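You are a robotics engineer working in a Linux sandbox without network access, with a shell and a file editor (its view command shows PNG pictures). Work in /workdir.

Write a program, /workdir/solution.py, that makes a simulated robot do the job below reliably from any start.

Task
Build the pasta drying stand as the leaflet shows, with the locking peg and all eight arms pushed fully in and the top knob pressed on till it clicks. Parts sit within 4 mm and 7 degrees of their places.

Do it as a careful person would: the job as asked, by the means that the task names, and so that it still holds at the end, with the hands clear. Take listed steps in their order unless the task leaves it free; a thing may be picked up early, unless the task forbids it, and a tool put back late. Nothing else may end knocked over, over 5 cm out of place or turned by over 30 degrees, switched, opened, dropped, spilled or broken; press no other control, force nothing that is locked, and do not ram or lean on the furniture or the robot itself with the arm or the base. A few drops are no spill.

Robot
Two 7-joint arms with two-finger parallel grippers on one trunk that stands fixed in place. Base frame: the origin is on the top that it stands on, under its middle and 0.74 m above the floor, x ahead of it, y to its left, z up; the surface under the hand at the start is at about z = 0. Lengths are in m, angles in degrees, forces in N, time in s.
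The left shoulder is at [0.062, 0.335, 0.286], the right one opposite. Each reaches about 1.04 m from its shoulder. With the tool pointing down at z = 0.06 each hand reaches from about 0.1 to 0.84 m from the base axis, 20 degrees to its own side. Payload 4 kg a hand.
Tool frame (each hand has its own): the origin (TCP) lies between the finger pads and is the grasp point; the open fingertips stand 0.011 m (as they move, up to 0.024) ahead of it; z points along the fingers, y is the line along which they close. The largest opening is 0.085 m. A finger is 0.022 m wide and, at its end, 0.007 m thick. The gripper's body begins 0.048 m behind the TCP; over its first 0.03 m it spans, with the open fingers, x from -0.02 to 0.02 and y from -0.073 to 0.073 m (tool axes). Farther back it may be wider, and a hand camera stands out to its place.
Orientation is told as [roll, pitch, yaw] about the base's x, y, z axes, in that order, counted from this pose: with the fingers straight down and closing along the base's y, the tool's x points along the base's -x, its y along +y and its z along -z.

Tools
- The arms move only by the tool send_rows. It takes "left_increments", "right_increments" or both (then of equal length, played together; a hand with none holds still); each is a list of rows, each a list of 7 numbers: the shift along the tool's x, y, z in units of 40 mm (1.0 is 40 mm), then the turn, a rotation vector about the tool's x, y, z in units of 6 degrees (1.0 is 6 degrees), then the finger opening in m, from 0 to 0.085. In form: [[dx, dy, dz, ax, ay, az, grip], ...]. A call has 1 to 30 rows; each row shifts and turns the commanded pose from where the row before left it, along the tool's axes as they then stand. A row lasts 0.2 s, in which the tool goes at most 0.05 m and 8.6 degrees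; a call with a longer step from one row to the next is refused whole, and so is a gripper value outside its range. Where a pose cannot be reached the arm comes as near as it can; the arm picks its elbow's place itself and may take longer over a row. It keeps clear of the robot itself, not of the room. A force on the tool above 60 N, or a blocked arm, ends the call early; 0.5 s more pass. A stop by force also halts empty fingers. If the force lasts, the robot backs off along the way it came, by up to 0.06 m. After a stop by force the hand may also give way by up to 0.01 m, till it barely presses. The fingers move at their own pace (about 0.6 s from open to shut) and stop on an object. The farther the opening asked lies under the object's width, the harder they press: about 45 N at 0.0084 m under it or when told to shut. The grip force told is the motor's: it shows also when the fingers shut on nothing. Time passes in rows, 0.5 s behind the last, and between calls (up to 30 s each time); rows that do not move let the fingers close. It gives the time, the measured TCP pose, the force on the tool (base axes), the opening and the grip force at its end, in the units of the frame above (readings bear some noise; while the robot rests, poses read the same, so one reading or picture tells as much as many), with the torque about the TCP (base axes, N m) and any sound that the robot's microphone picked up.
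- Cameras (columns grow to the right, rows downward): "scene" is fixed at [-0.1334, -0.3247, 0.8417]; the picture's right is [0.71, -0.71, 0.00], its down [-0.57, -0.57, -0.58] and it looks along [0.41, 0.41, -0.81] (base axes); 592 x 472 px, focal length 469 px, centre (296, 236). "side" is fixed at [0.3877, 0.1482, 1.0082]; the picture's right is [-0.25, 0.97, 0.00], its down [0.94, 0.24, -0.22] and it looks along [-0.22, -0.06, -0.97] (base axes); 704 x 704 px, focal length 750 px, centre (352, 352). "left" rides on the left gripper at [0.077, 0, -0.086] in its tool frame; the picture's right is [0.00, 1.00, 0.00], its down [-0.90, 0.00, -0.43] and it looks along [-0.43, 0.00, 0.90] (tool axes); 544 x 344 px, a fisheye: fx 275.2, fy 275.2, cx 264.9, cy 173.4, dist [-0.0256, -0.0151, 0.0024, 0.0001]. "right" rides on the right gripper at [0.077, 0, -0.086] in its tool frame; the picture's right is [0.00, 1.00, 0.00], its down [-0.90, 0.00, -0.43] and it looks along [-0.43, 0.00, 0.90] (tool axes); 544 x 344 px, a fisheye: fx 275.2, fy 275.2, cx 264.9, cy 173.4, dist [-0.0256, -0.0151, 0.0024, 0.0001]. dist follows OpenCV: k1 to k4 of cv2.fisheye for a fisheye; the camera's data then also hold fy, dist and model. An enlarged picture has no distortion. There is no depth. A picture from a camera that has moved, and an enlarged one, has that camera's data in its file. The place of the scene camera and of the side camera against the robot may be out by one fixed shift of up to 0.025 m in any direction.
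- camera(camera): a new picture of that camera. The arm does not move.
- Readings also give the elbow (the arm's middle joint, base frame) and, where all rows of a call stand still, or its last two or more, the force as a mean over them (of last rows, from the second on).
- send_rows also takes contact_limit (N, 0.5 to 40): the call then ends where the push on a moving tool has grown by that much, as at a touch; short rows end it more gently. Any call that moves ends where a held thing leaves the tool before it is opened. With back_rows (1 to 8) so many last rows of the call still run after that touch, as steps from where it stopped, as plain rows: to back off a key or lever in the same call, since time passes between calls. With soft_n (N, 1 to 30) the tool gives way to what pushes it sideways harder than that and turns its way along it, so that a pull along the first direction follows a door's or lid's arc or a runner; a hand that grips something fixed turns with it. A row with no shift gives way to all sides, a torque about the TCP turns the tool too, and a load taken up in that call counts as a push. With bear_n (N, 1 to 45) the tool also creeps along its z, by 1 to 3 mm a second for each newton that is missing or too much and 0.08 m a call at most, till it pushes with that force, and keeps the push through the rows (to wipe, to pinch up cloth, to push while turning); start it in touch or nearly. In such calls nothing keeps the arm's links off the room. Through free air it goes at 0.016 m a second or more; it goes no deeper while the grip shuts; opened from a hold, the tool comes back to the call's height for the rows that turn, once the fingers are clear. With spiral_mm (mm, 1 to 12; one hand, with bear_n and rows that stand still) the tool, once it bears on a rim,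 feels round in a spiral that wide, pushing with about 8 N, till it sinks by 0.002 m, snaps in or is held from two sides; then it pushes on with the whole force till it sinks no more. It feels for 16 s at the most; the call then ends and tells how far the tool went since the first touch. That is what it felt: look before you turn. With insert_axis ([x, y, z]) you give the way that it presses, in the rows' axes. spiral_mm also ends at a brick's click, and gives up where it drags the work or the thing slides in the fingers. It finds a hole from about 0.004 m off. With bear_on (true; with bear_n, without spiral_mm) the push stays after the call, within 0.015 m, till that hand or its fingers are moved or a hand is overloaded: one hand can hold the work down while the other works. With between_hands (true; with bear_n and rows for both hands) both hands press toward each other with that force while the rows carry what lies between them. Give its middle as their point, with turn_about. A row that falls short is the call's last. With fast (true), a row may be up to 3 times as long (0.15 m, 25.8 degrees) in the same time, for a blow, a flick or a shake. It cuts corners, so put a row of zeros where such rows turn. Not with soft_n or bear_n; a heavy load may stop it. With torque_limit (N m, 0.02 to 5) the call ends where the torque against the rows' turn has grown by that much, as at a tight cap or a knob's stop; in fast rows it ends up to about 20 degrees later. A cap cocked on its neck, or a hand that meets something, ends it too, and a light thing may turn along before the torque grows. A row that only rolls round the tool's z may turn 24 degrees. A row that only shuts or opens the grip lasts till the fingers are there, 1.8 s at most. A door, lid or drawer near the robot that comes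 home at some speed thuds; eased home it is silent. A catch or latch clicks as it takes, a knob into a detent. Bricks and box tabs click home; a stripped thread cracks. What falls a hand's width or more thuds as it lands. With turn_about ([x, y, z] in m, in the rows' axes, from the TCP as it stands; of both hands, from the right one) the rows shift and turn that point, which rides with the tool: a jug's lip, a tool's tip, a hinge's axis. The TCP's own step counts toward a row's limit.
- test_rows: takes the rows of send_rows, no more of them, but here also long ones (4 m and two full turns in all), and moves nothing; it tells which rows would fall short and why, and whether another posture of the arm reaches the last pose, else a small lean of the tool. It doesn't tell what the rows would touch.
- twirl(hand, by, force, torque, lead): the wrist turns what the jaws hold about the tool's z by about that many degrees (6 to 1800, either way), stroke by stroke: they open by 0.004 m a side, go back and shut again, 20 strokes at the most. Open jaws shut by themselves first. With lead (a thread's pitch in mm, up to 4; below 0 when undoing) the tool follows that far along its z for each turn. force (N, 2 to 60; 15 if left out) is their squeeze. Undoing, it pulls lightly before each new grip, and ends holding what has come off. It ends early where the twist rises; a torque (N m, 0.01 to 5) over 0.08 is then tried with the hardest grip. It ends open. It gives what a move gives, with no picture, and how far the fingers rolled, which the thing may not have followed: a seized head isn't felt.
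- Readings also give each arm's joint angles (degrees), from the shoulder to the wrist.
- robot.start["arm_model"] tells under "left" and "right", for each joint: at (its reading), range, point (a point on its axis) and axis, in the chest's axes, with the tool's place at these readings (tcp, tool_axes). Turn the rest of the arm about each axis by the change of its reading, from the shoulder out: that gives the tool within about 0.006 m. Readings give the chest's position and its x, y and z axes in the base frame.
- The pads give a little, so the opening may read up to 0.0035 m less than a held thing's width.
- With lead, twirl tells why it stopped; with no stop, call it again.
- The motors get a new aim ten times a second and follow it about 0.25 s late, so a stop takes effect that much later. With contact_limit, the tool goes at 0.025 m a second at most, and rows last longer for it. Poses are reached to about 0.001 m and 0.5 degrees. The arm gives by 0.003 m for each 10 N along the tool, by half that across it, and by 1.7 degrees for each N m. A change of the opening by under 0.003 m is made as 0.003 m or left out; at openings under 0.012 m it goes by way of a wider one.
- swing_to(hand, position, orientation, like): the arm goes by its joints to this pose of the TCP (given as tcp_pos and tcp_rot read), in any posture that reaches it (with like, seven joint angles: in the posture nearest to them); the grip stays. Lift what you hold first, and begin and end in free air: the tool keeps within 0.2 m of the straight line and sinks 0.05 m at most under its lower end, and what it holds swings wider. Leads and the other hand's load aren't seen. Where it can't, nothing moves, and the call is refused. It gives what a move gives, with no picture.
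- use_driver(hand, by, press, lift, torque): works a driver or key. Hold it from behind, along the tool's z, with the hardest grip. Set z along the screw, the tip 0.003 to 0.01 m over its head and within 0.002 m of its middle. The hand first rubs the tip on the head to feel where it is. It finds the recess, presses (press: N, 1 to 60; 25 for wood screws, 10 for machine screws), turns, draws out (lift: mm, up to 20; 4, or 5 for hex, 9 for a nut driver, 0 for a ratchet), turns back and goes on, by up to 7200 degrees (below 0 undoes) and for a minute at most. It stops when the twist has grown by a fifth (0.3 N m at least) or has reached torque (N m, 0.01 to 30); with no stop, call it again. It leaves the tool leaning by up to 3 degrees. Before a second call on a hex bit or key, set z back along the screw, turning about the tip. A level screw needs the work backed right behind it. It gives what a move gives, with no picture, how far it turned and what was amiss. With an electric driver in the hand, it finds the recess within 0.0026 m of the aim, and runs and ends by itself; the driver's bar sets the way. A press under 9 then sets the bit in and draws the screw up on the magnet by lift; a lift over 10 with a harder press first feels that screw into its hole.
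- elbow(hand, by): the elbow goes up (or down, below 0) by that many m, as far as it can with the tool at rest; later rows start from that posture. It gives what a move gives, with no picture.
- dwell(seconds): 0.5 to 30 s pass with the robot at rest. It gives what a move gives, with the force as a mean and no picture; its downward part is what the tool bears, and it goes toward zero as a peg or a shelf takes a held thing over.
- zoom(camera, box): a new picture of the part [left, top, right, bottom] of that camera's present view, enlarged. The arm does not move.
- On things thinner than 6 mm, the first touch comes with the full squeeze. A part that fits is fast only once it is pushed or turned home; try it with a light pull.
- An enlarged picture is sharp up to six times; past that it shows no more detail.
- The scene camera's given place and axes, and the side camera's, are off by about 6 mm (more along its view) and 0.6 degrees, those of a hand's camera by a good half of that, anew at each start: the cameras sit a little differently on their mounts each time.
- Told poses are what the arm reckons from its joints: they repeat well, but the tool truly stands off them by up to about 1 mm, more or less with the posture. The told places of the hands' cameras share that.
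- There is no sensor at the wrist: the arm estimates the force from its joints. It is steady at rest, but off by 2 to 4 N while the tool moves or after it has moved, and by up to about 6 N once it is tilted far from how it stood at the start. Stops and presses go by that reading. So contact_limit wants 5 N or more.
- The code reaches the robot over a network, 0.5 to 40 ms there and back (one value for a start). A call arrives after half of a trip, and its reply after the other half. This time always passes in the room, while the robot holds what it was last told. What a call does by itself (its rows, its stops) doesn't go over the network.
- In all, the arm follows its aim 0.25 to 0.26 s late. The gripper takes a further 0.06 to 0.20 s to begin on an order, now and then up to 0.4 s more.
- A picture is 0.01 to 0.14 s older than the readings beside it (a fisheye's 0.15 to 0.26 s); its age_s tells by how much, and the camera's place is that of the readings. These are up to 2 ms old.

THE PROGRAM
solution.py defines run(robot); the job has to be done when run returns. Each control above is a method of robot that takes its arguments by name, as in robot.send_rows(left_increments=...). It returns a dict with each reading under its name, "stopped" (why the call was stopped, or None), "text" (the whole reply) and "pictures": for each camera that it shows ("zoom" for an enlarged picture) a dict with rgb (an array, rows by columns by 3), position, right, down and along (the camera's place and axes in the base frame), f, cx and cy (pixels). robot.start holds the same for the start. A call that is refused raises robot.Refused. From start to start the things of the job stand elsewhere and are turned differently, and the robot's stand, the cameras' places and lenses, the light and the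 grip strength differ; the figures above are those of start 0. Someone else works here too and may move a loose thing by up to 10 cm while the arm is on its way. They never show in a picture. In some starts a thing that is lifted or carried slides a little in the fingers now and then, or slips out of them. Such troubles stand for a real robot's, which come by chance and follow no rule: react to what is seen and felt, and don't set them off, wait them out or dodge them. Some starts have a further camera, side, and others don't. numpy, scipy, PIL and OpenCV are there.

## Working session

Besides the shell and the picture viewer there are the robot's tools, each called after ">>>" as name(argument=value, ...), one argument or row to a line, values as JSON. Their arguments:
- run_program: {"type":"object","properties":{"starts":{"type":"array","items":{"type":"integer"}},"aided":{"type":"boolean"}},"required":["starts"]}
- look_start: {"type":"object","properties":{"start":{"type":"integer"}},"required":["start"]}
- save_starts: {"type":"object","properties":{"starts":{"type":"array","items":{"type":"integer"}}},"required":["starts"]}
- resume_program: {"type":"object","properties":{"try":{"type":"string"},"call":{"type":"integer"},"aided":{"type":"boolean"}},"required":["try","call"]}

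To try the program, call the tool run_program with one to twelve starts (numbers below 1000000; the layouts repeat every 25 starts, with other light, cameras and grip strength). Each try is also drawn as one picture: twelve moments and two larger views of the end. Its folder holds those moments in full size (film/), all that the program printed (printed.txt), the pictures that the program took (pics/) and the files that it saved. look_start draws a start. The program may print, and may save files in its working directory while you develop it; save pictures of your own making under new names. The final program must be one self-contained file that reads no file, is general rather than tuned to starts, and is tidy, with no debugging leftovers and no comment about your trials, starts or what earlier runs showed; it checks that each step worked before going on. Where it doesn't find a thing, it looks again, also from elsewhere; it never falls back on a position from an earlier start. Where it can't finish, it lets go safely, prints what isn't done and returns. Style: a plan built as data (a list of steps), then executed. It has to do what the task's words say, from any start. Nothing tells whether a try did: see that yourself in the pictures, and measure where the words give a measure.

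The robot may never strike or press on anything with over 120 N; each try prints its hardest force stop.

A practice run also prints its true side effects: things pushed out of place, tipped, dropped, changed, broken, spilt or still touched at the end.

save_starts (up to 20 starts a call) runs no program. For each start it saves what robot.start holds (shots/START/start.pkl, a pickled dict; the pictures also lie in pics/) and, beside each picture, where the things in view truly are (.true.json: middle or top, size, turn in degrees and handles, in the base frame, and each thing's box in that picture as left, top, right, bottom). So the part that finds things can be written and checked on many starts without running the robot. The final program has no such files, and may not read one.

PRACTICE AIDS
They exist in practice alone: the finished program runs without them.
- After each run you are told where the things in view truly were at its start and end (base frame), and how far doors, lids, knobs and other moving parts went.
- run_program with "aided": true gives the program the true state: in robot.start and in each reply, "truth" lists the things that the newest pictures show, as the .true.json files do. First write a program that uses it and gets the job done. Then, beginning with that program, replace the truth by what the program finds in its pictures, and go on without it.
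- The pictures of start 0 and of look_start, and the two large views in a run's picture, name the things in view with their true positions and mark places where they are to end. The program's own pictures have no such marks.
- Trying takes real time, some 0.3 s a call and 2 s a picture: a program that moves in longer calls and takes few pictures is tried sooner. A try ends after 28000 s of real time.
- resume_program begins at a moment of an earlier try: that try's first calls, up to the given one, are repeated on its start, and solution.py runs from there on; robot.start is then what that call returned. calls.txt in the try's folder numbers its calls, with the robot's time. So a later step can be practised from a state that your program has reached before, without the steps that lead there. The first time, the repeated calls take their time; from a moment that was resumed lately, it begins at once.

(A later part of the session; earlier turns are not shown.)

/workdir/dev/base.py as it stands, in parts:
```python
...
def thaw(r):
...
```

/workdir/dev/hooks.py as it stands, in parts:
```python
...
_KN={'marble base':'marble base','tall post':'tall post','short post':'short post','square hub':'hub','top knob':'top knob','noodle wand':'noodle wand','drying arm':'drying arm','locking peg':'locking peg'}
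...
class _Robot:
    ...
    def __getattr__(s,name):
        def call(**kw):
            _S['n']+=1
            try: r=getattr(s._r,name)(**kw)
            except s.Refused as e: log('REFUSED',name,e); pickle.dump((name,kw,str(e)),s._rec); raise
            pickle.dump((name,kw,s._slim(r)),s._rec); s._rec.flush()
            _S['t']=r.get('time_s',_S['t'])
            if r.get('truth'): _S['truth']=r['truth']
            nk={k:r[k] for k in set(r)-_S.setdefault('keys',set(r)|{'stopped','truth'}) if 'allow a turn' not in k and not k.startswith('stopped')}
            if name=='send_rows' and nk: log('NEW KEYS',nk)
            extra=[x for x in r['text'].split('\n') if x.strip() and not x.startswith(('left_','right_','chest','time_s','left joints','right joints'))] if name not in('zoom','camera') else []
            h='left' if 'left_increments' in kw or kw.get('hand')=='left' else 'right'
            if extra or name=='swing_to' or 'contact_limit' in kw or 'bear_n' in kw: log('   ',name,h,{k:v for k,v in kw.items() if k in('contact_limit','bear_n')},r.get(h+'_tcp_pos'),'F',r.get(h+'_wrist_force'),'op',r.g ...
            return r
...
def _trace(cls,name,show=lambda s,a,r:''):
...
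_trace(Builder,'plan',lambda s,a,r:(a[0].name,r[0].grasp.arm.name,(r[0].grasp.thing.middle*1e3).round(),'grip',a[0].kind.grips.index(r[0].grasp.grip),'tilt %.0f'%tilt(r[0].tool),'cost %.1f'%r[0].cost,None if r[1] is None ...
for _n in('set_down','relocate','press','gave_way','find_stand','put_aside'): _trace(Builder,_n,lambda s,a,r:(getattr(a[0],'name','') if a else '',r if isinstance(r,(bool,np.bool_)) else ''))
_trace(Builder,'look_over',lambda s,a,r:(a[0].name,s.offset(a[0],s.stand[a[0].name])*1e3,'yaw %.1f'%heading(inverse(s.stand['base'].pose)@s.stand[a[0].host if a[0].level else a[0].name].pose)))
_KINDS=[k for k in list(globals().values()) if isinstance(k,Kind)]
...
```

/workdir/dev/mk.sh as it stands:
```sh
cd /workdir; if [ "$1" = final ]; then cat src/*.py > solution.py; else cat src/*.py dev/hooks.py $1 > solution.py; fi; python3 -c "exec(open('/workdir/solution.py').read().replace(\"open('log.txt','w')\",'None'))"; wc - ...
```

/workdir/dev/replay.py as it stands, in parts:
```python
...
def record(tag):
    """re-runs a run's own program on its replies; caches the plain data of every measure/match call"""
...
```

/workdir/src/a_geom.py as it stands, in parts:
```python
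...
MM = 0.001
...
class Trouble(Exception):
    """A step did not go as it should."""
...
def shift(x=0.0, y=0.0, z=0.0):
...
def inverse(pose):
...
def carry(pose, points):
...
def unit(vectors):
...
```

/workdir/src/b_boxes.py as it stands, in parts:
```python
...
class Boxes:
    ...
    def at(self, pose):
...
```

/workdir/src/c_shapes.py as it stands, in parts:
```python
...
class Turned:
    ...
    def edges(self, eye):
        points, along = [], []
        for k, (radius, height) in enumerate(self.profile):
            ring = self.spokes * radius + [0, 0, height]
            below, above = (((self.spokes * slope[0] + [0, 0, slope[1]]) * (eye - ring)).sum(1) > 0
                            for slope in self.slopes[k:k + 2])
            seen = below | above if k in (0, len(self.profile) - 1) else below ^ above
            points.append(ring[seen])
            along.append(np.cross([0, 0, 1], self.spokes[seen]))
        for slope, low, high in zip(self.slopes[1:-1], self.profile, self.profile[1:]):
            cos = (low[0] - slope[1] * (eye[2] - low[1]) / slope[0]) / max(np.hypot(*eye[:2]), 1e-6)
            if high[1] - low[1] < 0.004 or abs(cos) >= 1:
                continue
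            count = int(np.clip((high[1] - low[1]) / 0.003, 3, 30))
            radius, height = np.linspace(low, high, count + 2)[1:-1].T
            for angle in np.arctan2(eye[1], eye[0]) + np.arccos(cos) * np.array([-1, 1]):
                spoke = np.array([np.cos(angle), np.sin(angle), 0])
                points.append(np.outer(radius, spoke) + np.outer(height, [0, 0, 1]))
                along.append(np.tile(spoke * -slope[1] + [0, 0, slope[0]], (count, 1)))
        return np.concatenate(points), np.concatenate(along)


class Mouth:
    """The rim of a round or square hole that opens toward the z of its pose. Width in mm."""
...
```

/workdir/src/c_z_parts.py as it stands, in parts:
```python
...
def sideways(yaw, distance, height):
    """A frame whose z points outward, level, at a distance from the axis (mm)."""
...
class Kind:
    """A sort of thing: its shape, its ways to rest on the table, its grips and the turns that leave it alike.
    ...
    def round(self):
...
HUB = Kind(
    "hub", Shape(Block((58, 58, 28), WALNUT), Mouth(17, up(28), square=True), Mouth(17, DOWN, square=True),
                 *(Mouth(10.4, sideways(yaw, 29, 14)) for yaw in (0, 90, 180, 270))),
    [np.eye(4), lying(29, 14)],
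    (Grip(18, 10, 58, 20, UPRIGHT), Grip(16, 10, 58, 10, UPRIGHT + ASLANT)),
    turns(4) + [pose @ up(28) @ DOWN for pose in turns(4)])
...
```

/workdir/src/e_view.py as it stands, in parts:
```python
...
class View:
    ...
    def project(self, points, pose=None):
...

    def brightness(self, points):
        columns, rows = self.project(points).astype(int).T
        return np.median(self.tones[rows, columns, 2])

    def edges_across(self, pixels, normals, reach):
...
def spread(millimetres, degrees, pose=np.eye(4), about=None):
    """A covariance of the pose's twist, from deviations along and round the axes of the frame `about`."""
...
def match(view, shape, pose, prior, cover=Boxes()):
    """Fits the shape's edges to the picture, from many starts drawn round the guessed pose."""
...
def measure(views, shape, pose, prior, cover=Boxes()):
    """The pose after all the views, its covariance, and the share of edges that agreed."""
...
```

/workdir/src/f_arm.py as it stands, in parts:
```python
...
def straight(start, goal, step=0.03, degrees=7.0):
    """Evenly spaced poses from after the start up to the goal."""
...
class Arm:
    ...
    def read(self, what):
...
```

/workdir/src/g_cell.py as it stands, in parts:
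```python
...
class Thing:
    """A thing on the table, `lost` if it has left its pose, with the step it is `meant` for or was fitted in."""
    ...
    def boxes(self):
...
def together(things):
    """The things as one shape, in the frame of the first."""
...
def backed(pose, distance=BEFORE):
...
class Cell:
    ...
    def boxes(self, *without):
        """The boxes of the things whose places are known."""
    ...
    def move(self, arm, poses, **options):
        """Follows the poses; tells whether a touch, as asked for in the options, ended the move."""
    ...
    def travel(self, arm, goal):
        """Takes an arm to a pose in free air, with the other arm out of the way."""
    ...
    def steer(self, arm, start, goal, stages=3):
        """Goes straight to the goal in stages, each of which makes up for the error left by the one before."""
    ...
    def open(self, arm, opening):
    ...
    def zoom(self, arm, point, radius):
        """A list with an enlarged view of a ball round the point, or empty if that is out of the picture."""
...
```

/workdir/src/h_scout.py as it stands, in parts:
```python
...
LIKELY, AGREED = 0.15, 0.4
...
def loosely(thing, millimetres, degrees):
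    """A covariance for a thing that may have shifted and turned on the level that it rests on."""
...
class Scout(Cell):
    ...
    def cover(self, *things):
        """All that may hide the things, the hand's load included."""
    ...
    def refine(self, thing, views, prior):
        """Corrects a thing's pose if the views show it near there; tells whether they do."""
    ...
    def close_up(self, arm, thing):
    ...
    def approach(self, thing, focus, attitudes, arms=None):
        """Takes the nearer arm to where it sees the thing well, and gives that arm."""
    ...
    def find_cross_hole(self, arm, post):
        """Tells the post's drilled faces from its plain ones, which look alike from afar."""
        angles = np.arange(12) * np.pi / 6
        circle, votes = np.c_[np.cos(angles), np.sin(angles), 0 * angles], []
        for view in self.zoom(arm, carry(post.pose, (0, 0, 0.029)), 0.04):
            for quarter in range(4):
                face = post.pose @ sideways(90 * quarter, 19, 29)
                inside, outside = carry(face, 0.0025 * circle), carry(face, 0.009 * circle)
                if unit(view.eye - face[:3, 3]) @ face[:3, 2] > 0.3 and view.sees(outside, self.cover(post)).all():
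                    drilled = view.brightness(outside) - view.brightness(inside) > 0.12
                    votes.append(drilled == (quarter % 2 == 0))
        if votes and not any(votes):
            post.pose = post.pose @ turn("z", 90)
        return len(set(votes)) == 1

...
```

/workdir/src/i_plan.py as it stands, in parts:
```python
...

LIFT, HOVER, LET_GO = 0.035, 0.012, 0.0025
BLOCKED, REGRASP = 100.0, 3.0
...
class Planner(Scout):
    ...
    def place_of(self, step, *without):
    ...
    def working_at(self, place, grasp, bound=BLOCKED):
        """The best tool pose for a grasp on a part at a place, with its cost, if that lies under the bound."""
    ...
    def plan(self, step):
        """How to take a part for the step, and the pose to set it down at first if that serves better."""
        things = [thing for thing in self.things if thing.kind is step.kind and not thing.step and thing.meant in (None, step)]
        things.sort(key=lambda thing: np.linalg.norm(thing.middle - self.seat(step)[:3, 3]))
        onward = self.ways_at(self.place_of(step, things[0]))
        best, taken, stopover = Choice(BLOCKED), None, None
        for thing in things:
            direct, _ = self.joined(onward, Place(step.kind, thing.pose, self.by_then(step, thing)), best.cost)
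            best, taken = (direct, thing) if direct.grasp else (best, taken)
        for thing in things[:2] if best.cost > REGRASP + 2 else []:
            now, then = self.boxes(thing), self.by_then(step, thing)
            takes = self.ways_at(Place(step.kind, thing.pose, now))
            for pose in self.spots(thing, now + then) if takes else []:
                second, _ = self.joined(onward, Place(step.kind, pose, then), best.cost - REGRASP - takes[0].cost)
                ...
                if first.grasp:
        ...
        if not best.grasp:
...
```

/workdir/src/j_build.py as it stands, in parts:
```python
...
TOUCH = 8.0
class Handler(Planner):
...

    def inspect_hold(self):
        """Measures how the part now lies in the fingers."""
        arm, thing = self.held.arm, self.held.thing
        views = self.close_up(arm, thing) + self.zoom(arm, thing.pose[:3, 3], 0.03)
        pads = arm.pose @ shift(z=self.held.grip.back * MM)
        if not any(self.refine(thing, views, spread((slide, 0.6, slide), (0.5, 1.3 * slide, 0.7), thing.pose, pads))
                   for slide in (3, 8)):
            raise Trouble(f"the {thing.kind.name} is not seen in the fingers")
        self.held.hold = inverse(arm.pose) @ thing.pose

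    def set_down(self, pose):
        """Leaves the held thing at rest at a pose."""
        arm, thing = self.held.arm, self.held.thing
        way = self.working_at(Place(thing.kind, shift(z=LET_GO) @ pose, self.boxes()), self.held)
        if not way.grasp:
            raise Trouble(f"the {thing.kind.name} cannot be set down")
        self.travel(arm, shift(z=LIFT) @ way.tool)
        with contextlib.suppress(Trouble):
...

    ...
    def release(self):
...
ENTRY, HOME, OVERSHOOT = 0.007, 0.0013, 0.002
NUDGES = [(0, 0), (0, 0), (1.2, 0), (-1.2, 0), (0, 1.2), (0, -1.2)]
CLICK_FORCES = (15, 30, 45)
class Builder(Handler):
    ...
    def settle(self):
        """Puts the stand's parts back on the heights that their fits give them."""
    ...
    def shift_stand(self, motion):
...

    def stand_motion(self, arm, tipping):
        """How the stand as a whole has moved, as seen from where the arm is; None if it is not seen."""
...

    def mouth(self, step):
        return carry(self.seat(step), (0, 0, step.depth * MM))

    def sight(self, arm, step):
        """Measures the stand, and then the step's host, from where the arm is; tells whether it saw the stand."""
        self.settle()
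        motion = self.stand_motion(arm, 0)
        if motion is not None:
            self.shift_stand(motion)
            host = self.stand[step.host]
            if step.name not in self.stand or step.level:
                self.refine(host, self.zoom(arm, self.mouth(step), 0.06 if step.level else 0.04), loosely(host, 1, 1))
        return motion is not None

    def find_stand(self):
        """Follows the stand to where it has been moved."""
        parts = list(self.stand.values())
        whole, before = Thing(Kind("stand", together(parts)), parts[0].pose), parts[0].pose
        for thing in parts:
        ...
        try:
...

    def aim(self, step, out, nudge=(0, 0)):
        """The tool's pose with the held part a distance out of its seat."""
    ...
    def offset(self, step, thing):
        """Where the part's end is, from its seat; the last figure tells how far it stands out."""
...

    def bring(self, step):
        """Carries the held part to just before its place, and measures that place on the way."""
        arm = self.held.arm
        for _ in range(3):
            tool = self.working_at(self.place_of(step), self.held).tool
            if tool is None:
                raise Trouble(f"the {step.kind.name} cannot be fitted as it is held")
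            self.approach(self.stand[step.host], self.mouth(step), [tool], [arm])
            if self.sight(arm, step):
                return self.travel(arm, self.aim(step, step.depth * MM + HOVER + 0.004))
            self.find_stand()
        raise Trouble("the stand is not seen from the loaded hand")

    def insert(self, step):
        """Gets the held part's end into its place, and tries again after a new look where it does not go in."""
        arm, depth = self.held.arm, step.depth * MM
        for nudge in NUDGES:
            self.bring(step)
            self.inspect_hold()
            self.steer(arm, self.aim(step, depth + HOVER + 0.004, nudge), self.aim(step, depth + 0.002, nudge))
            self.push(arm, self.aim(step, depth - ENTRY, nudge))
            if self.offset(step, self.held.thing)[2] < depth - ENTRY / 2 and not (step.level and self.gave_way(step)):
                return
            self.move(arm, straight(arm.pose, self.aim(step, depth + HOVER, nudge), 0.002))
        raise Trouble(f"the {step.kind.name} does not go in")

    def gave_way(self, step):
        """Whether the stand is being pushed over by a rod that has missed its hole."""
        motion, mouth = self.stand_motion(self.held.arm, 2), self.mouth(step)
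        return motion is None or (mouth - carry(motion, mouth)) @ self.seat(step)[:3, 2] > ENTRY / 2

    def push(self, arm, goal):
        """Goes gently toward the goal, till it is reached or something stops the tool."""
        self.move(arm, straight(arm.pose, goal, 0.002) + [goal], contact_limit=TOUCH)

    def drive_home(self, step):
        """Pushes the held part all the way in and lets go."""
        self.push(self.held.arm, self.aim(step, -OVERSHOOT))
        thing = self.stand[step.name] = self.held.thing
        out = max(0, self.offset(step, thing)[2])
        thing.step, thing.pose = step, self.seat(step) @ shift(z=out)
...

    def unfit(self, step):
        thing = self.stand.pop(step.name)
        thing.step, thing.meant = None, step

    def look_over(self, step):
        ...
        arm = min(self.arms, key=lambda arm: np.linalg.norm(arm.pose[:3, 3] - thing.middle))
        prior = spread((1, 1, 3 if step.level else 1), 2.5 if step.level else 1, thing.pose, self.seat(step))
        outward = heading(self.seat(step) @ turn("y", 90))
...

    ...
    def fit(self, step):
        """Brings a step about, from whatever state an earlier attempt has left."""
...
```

View /tmp/a.png

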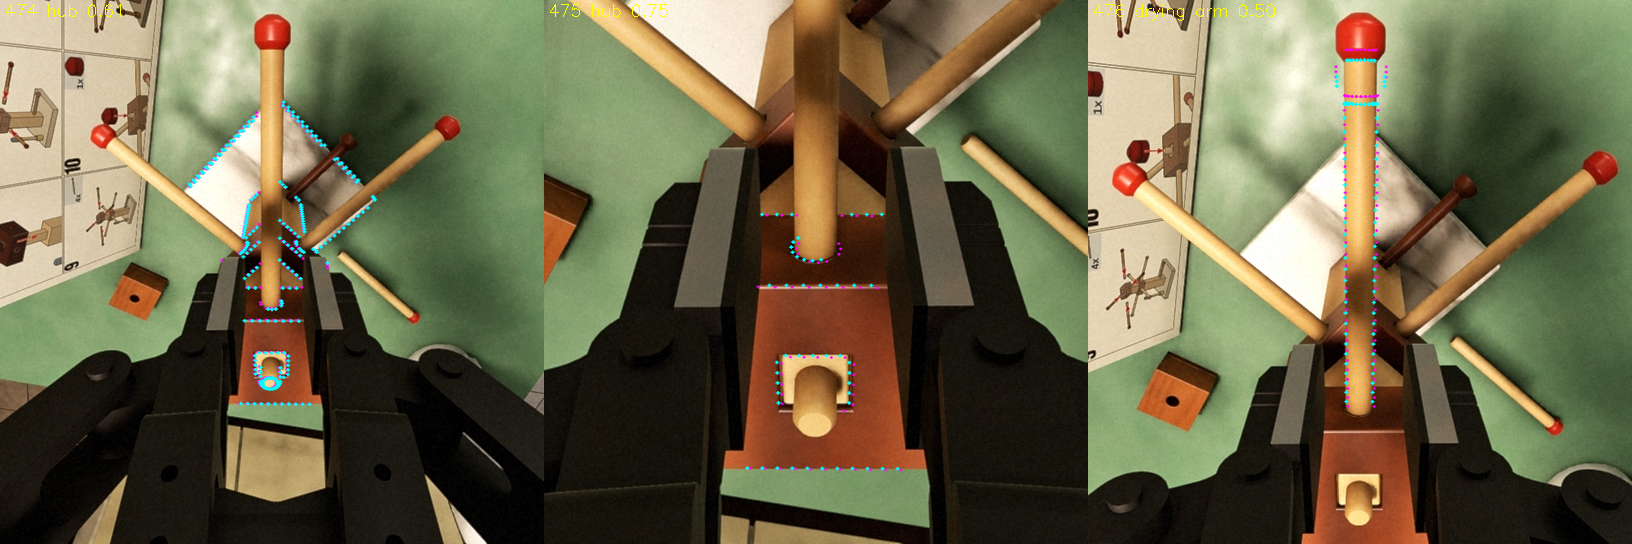

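```bash
cd /workdir && python3 - <<'E'
p='src/c_shapes.py'; s=open(p).read()
s=s.replace("if high[1] - low[1] < 0.004 or abs(cos) >= 1:","if high[1] - low[1] < 0.0025 or abs(cos) >= 1:")
open(p,'w').write(s)
p='src/c_z_parts.py'; s=open(p).read()
s=s.replace("Mouth(10.4, sideways(yaw, 29, 14))","Mouth(11, sideways(yaw, 29, 14))")
open(p,'w').write(s)

p='src/i_plan.py'; s=open(p).read()
s=s.replace('''        things = [thing for thing in self.things if thing.kind is step.kind and not thing.step and thing.meant in (None, step)]
''','''        loose = [thing for thing in self.things if thing.kind is step.kind and not thing.step]
        things = [thing for thing in loose if thing.meant is step] or [thing for thing in loose if not thing.meant]
''')
open(p,'w').write(s)

p='src/j_build.py'; s=open(p).read()
a=s.index('    def inspect_hold(self):'); b=s.index('    def set_down(')
s=s[:a]+'''    def inspect_hold(self):
        """Measures how the part now lies in the fingers; a long slide has to explain the pictures better."""
        arm, thing, shape = self.held.arm, self.held.thing, self.held.thing.kind.shape
        views = self.close_up(arm, thing)
        for end in (2 * shape.middle, (0, 0, 0)):
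            views += self.zoom(arm, carry(thing.pose, end), 0.02 if thing.kind.round else 0.03)
        pads, fits = arm.pose @ shift(z=self.held.grip.back * MM), []
        for slide in (1, 3, 8):
            prior = spread((slide, 0.6, slide), (0.5, 1.3 * slide, 0.7), thing.pose, pads)
            pose, _, support = measure(views, shape, thing.pose, prior, self.cover(thing))
            fits.append((support - 0.02 * len(fits), pose))
        support, pose = max(fits, key=lambda fit: fit[0])
        if support < AGREED:
            raise Trouble(f"the {thing.kind.name} is not seen in the fingers")
        thing.pose, self.held.hold = pose, inverse(arm.pose) @ pose

'''+s[b:]

a=s.index('    def stand_motion('); b=s.index('    def find_stand(')
s=s[:a]+'''    def mouth(self, step):
        return carry(self.seat(step), (0, 0, step.depth * MM))

    def sight(self, arm, step):
        """Measures the stand, and then the step's host, from where the arm is; tells whether it saw the stand."""
        self.settle()
        parts = [thing for thing in self.stand.values() if not thing.kind.round]
        whole = Thing(Kind("stand", together(parts)), parts[0].pose)
        pose, _, support = measure(self.close_up(arm, whole), whole.kind.shape, whole.pose, loosely(whole, 3, 2),
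                                   self.cover(*parts))
        if support > AGREED:
            self.shift_stand(pose @ inverse(whole.pose))
            host = self.stand[step.host]
            if step.name not in self.stand or step.level:
                self.refine(host, self.zoom(arm, self.mouth(step), 0.06 if step.level else 0.04), loosely(host, 1, 1))
        return support > AGREED

'''+s[b:]

a=s.index('    def bring(self, step):'); b=s.index('    def unfit(')
s=s[:a]+'''    def bring(self, step):
        """Carries the held part near to its place, and measures that place on the way."""
        arm = self.held.arm
        for _ in range(3):
            tool = self.working_at(self.place_of(step), self.held).tool
            if tool is None:
                raise Trouble(f"the {step.kind.name} cannot be fitted as it is held")
            self.approach(self.stand[step.host], self.mouth(step), [tool], [arm])
            if self.sight(arm, step):
                return self.travel(arm, backed(self.aim(step, step.depth * MM + HOVER), 0.025))
            self.find_stand()
        raise Trouble("the stand is not seen from the loaded hand")

    def line_up(self, step, nudge):
        """Sets the held part's end just before its place; a rod's hole is seen once more between the fingers."""
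        arm, host, depth = self.held.arm, self.stand[step.host], step.depth * MM
        self.inspect_hold()
        self.steer(arm, arm.pose, self.aim(step, depth + HOVER), stages=2)
        if step.level:
            prior = spread((1, 1, 0.4), 0.2, host.pose, self.seat(step) @ shift(z=depth))
            self.refine(host, self.zoom(arm, self.mouth(step), 0.02), prior)
        self.steer(arm, self.aim(step, depth + HOVER, nudge), self.aim(step, depth + 0.002, nudge), stages=2)

    def sunk(self, step):
        """How deep the held part is in its place. The stand gives way to a rod, so there the camera has to tell."""
        arm, pose, depth = self.held.arm, self.held.thing.pose, step.depth * MM
        for view in self.zoom(arm, self.mouth(step), 0.025) if step.level else []:
            axis, lengths = pose[:3, 2], np.arange(depth + 0.008, -0.006, -0.00025)
            ridge = pose[:3, 3] + 0.0045 * unit(np.cross(axis, np.cross(view.eye - pose[:3, 3], axis)))
            tones = view.tones_at(ridge + np.outer(lengths, axis))
            hidden = np.linalg.norm(tones[6:] - tones[:-6], axis=1) > 0.3
            if hidden.any():
                return lengths[6 + hidden.argmax()] + 0.001
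        return depth - self.offset(step, self.held.thing)[2]

    def insert(self, step):
        """Gets the held part's end into its place, and tries again after a new look where it does not go in."""
        arm, depth = self.held.arm, step.depth * MM
        for nudge in NUDGES:
            self.bring(step)
            self.line_up(step, nudge)
            self.push(arm, self.aim(step, depth - ENTRY, nudge))
            if self.sunk(step) > 0.6 * ENTRY:
                return
            self.move(arm, straight(arm.pose, self.aim(step, depth + HOVER, nudge), 0.002))
        raise Trouble(f"the {step.kind.name} does not go in")

    def push(self, arm, goal):
        """Goes gently toward the goal, till it is reached or something stops the tool."""
        self.move(arm, straight(arm.pose, goal, 0.002) + [goal], contact_limit=TOUCH)

    def drive_home(self, step):
        """Pushes the held part all the way in and lets go, but never while that tips the stand."""
        arm, thing = self.held.arm, self.held.thing
        self.push(arm, self.aim(step, -OVERSHOOT))
        out = max(0, step.depth * MM - self.sunk(step))
        if step.level and out > 0.003:
            self.move(arm, straight(arm.pose, self.aim(step, out - OVERSHOOT), 0.001))
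        self.stand[step.name], thing.step, thing.pose = thing, step, self.seat(step) @ shift(z=out)
        self.release()

'''+s[b:]
s=s.replace('''        thing = self.stand.pop(step.name)
        thing.step, thing.meant = None, step
''','''        thing = self.stand.pop(step.name)
        thing.step, thing.meant = None, None if step.level else step
''')
s=s.replace("prior = spread((1, 1, 3 if step.level else 1), 2.5 if step.level else 1,","prior = spread((1, 1, 6 if step.level else 1), 2.5 if step.level else 1,")
s=s.replace("(1.2, 0), (-1.2, 0), (0, 1.2), (0, -1.2)]","(-1.5, 0), (1.5, 0), (0, 1.5), (0, -1.5)]")
open(p,'w').write(s)

p='src/i_plan.py'; s=open(p).read()
s=s.replace("LIFT, HOVER, LET_GO = 0.035, 0.012, 0.0025","LIFT, HOVER, LET_GO = 0.035, 0.014, 0.0025")
open(p,'w').write(s)

p='src/e_view.py'; s=open(p).read()
s=s.replace('''    def brightness(self, points):
        columns, rows = self.project(points).astype(int).T
        return np.median(self.tones[rows, columns, 2])
''','''    def tones_at(self, points):
        columns, rows = np.clip(self.project(points), 0, self.size - 1).astype(int).T
        return self.tones[rows, columns]
''')
open(p,'w').write(s)
p='src/h_scout.py'; s=open(p).read()
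s=s.replace("drilled = view.brightness(outside) - view.brightness(inside) > 0.12","drilled = np.median(view.tones_at(outside)[:, 2]) - np.median(view.tones_at(inside)[:, 2]) > 0.12")
open(p,'w').write(s)

p='dev/hooks.py'; s=open(p).read()
s=s.replace("if 'allow a turn' not in k and","if 'allow a turn' not in k and 'mean force' not in k and")
s=s.replace("'gave_way',","")
s=s.replace("_trace(Builder,'look_over'","""def _true_out(s,step,thing):
    c=thing.middle; tr=[t for t in _S['truth'] if _KN.get(t['name'])==thing.kind.name]; host=s.stand[step.host]; th=[t for t in _S['truth'] if _KN.get(t['name'])==host.kind.name]
    if not tr or not th: return '?'
    t=min(tr,key=lambda t:np.linalg.norm(c-t['centre'])); h=min(th,key=lambda t:np.linalg.norm(host.middle-t['centre'])); seat=s.seat(step)
    return '%.1f'%((np.array(t['centre'])-h['centre']-(carry(seat,thing.kind.shape.middle)-host.middle))@seat[:3,2]*1e3)
_trace(Builder,'sunk',lambda s,a,r:('%.1f of %.1f'%(r*1e3,a[0].depth),'true out',_true_out(s,a[0],s.held.thing)))
_trace(Builder,'look_over'""")
s=s.replace("s.offset(a[0],s.stand[a[0].name])*1e3,'yaw","s.offset(a[0],s.stand[a[0].name])*1e3,'true out',_true_out(s,a[0],s.stand[a[0].name]),'yaw")
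open(p,'w').write(s)
E
sh dev/mk.sh; python3 dev/t_plan2.py 7 8 2>&1 | tail -30 | cut -c1-200; cat > /tmp/an4.py <<'E'
import sys; sys.path.insert(0,'/workdir/dev')
from base import *
for tag in ('020_start8','020_start7'):
  for r in record(tag):
    if r['kind']=='measure' and r['members'][0][0]=='drying arm' and r['held'] and len(r['views'])==2:
        vs,sh,cov=thaw(r); hub=[p for n,(kk,p) in r['stand'].items() if 'hub' in n][-1]
        seat=min((hub@sideways(90*k,29,14) for k in range(4)),key=lambda p:np.linalg.norm(p[:3,3]-r['out'][:3,3]))
        cov2=sh.boxes.at(r['pose'])
        m=match(vs[1],HUB.shape,hub,spread((1,1,.4),.2,hub,seat),cov2); o,_,sup=measure(vs[1:],HUB.shape,hub,spread((1,1,.4),.2,hub,seat),cov2)
        print(tag,r['n'],m.count,'sup %.2f'%sup,(carry(inverse(seat),carry(o@inverse(hub),seat[:3,3]))*1e3).round(1))
E
python3 /tmp/an4.py
```

```text
1829 solution.py
7 l0:0/0(0.5) l0:0/0(0.2) l0:15/30(1.9) r0:0/0(0.3) l0:0/0(0.7) l0:0/0(0.7) l0:0/0(0.9) l0:10/18(1.4) l0:15/15(0.9) r0:0/0(0.4) l0:0/0(0.8) l0:0/0(0.9) l1:15/0(1.2) l1:15/0(1.0) r1:15/15(1.7) 36.3s
8 l0:15/15(0.8) l0:0/0(0.2) l0:15/30(1.8) r0:0/0(0.3) l0:0/0(0.7) l0:0/0(0.8) l0:0/15(1.0) l0:0/0(0.8) r0:15/15(0.8) r0:15/15(1.1) l0:0/0(0.9) l1:15/0(1.2) l0:10/10(1.2) l0:10/10(1.0) l1:30/30(3.6) 32
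020_start8 213 0 sup 0.00 [-0. -0.  0.]
020_start8 224 0 sup 0.00 [-0.  0.  0.]
020_start8 235 0 sup 0.00 [ 0. -0. -0.]
020_start8 246 0 sup 0.00 [ 0. -0. -0.]
020_start8 287 0 sup 0.00 [ 0. -0. -0.]
020_start8 346 0 sup 0.00 [0. 0. 0.]
020_start8 405 0 sup 0.00 [-0.  0.  0.]
020_start8 416 0 sup 0.00 [0. 0. 0.]
020_start8 427 0 sup 0.00 [ 0. -0. -0.]
020_start7 192 0 sup 0.00 [ 0.  0. -0.]
020_start7 215 0 sup 0.00 [0. 0. 0.]
020_start7 239 0 sup 0.00 [-0.  0.  0.]
020_start7 250 0 sup 0.00 [ 0. -0.  0.]
020_start7 261 0 sup 0.00 [-0.  0.  0.]
020_start7 272 0 sup 0.00 [-0.  0.  0.]
020_start7 283 0 sup 0.00 [ 0.  0. -0.]
020_start7 323 0 sup 0.00 [-0. -0. -0.]
020_start7 348 0 sup 0.00 [-0. -0.  0.]
020_start7 389 0 sup 0.00 [-0.  0.  0.]
020_start7 465 0 sup 0.00 [-0.  0.  0.]
020_start7 489 0 sup 0.00 [ 0. -0.  0.]
```

```bash
cd /workdir && ls && wc -l src/*.py dev/*.py && cat /tmp/an4.py
```

```text
dev
pics
runs
shots
solution.py
src
start0
    89 src/a_geom.py
    79 src/b_boxes.py
   122 src/c_shapes.py
   156 src/c_z_parts.py
    50 src/d_chain.py
   269 src/e_view.py
   113 src/f_arm.py
   208 src/g_cell.py
   183 src/h_scout.py
   136 src/i_plan.py
   336 src/j_build.py
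   104 dev/b_shapes_old.py
    36 dev/base.py
    43 dev/col.py
    19 dev/col2.py
    31 dev/collect.py
    94 dev/fit0.py
    19 dev/grid.py
    88 dev/hooks.py
   190 dev/lib.py
    23 dev/m.py
    41 dev/mini.py
    54 dev/mini2.py
    12 dev/pic.py
    43 dev/replay.py
     7 dev/res.py
     7 dev/sh.py
     7 dev/show.py
    10 dev/t_c8.py
    19 dev/t_cal.py
    39 dev/t_plan.py
    26 dev/t_plan2.py
    19 dev/t_r.py
     9 dev/t_search.py
    22 dev/t_why.py
    25 dev/t_why2.py
    24 dev/tr.py
    22 dev/xhead.py
  2774 total
import sys; sys.path.insert(0,'/workdir/dev')
from base import *
for tag in ('020_start8','020_start7'):
  for r in record(tag):
    if r['kind']=='measure' and r['members'][0][0]=='drying arm' and r['held'] and len(r['views'])==2:
        vs,sh,cov=thaw(r); hub=[p for n,(kk,p) in r['stand'].items() if 'hub' in n][-1]
        seat=min((hub@sideways(90*k,29,14) for k in range(4)),key=lambda p:np.linalg.norm(p[:3,3]-r['out'][:3,3]))
        cov2=sh.boxes.at(r['pose'])
        m=match(vs[1],HUB.shape,hub,spread((1,1,.4),.2,hub,seat),cov2); o,_,sup=measure(vs[1:],HUB.shape,hub,spread((1,1,.4),.2,hub,seat),cov2)
        print(tag,r['n'],m.count,'sup %.2f'%sup,(carry(inverse(seat),carry(o@inverse(hub),seat[:3,3]))*1e3).round(1))
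```

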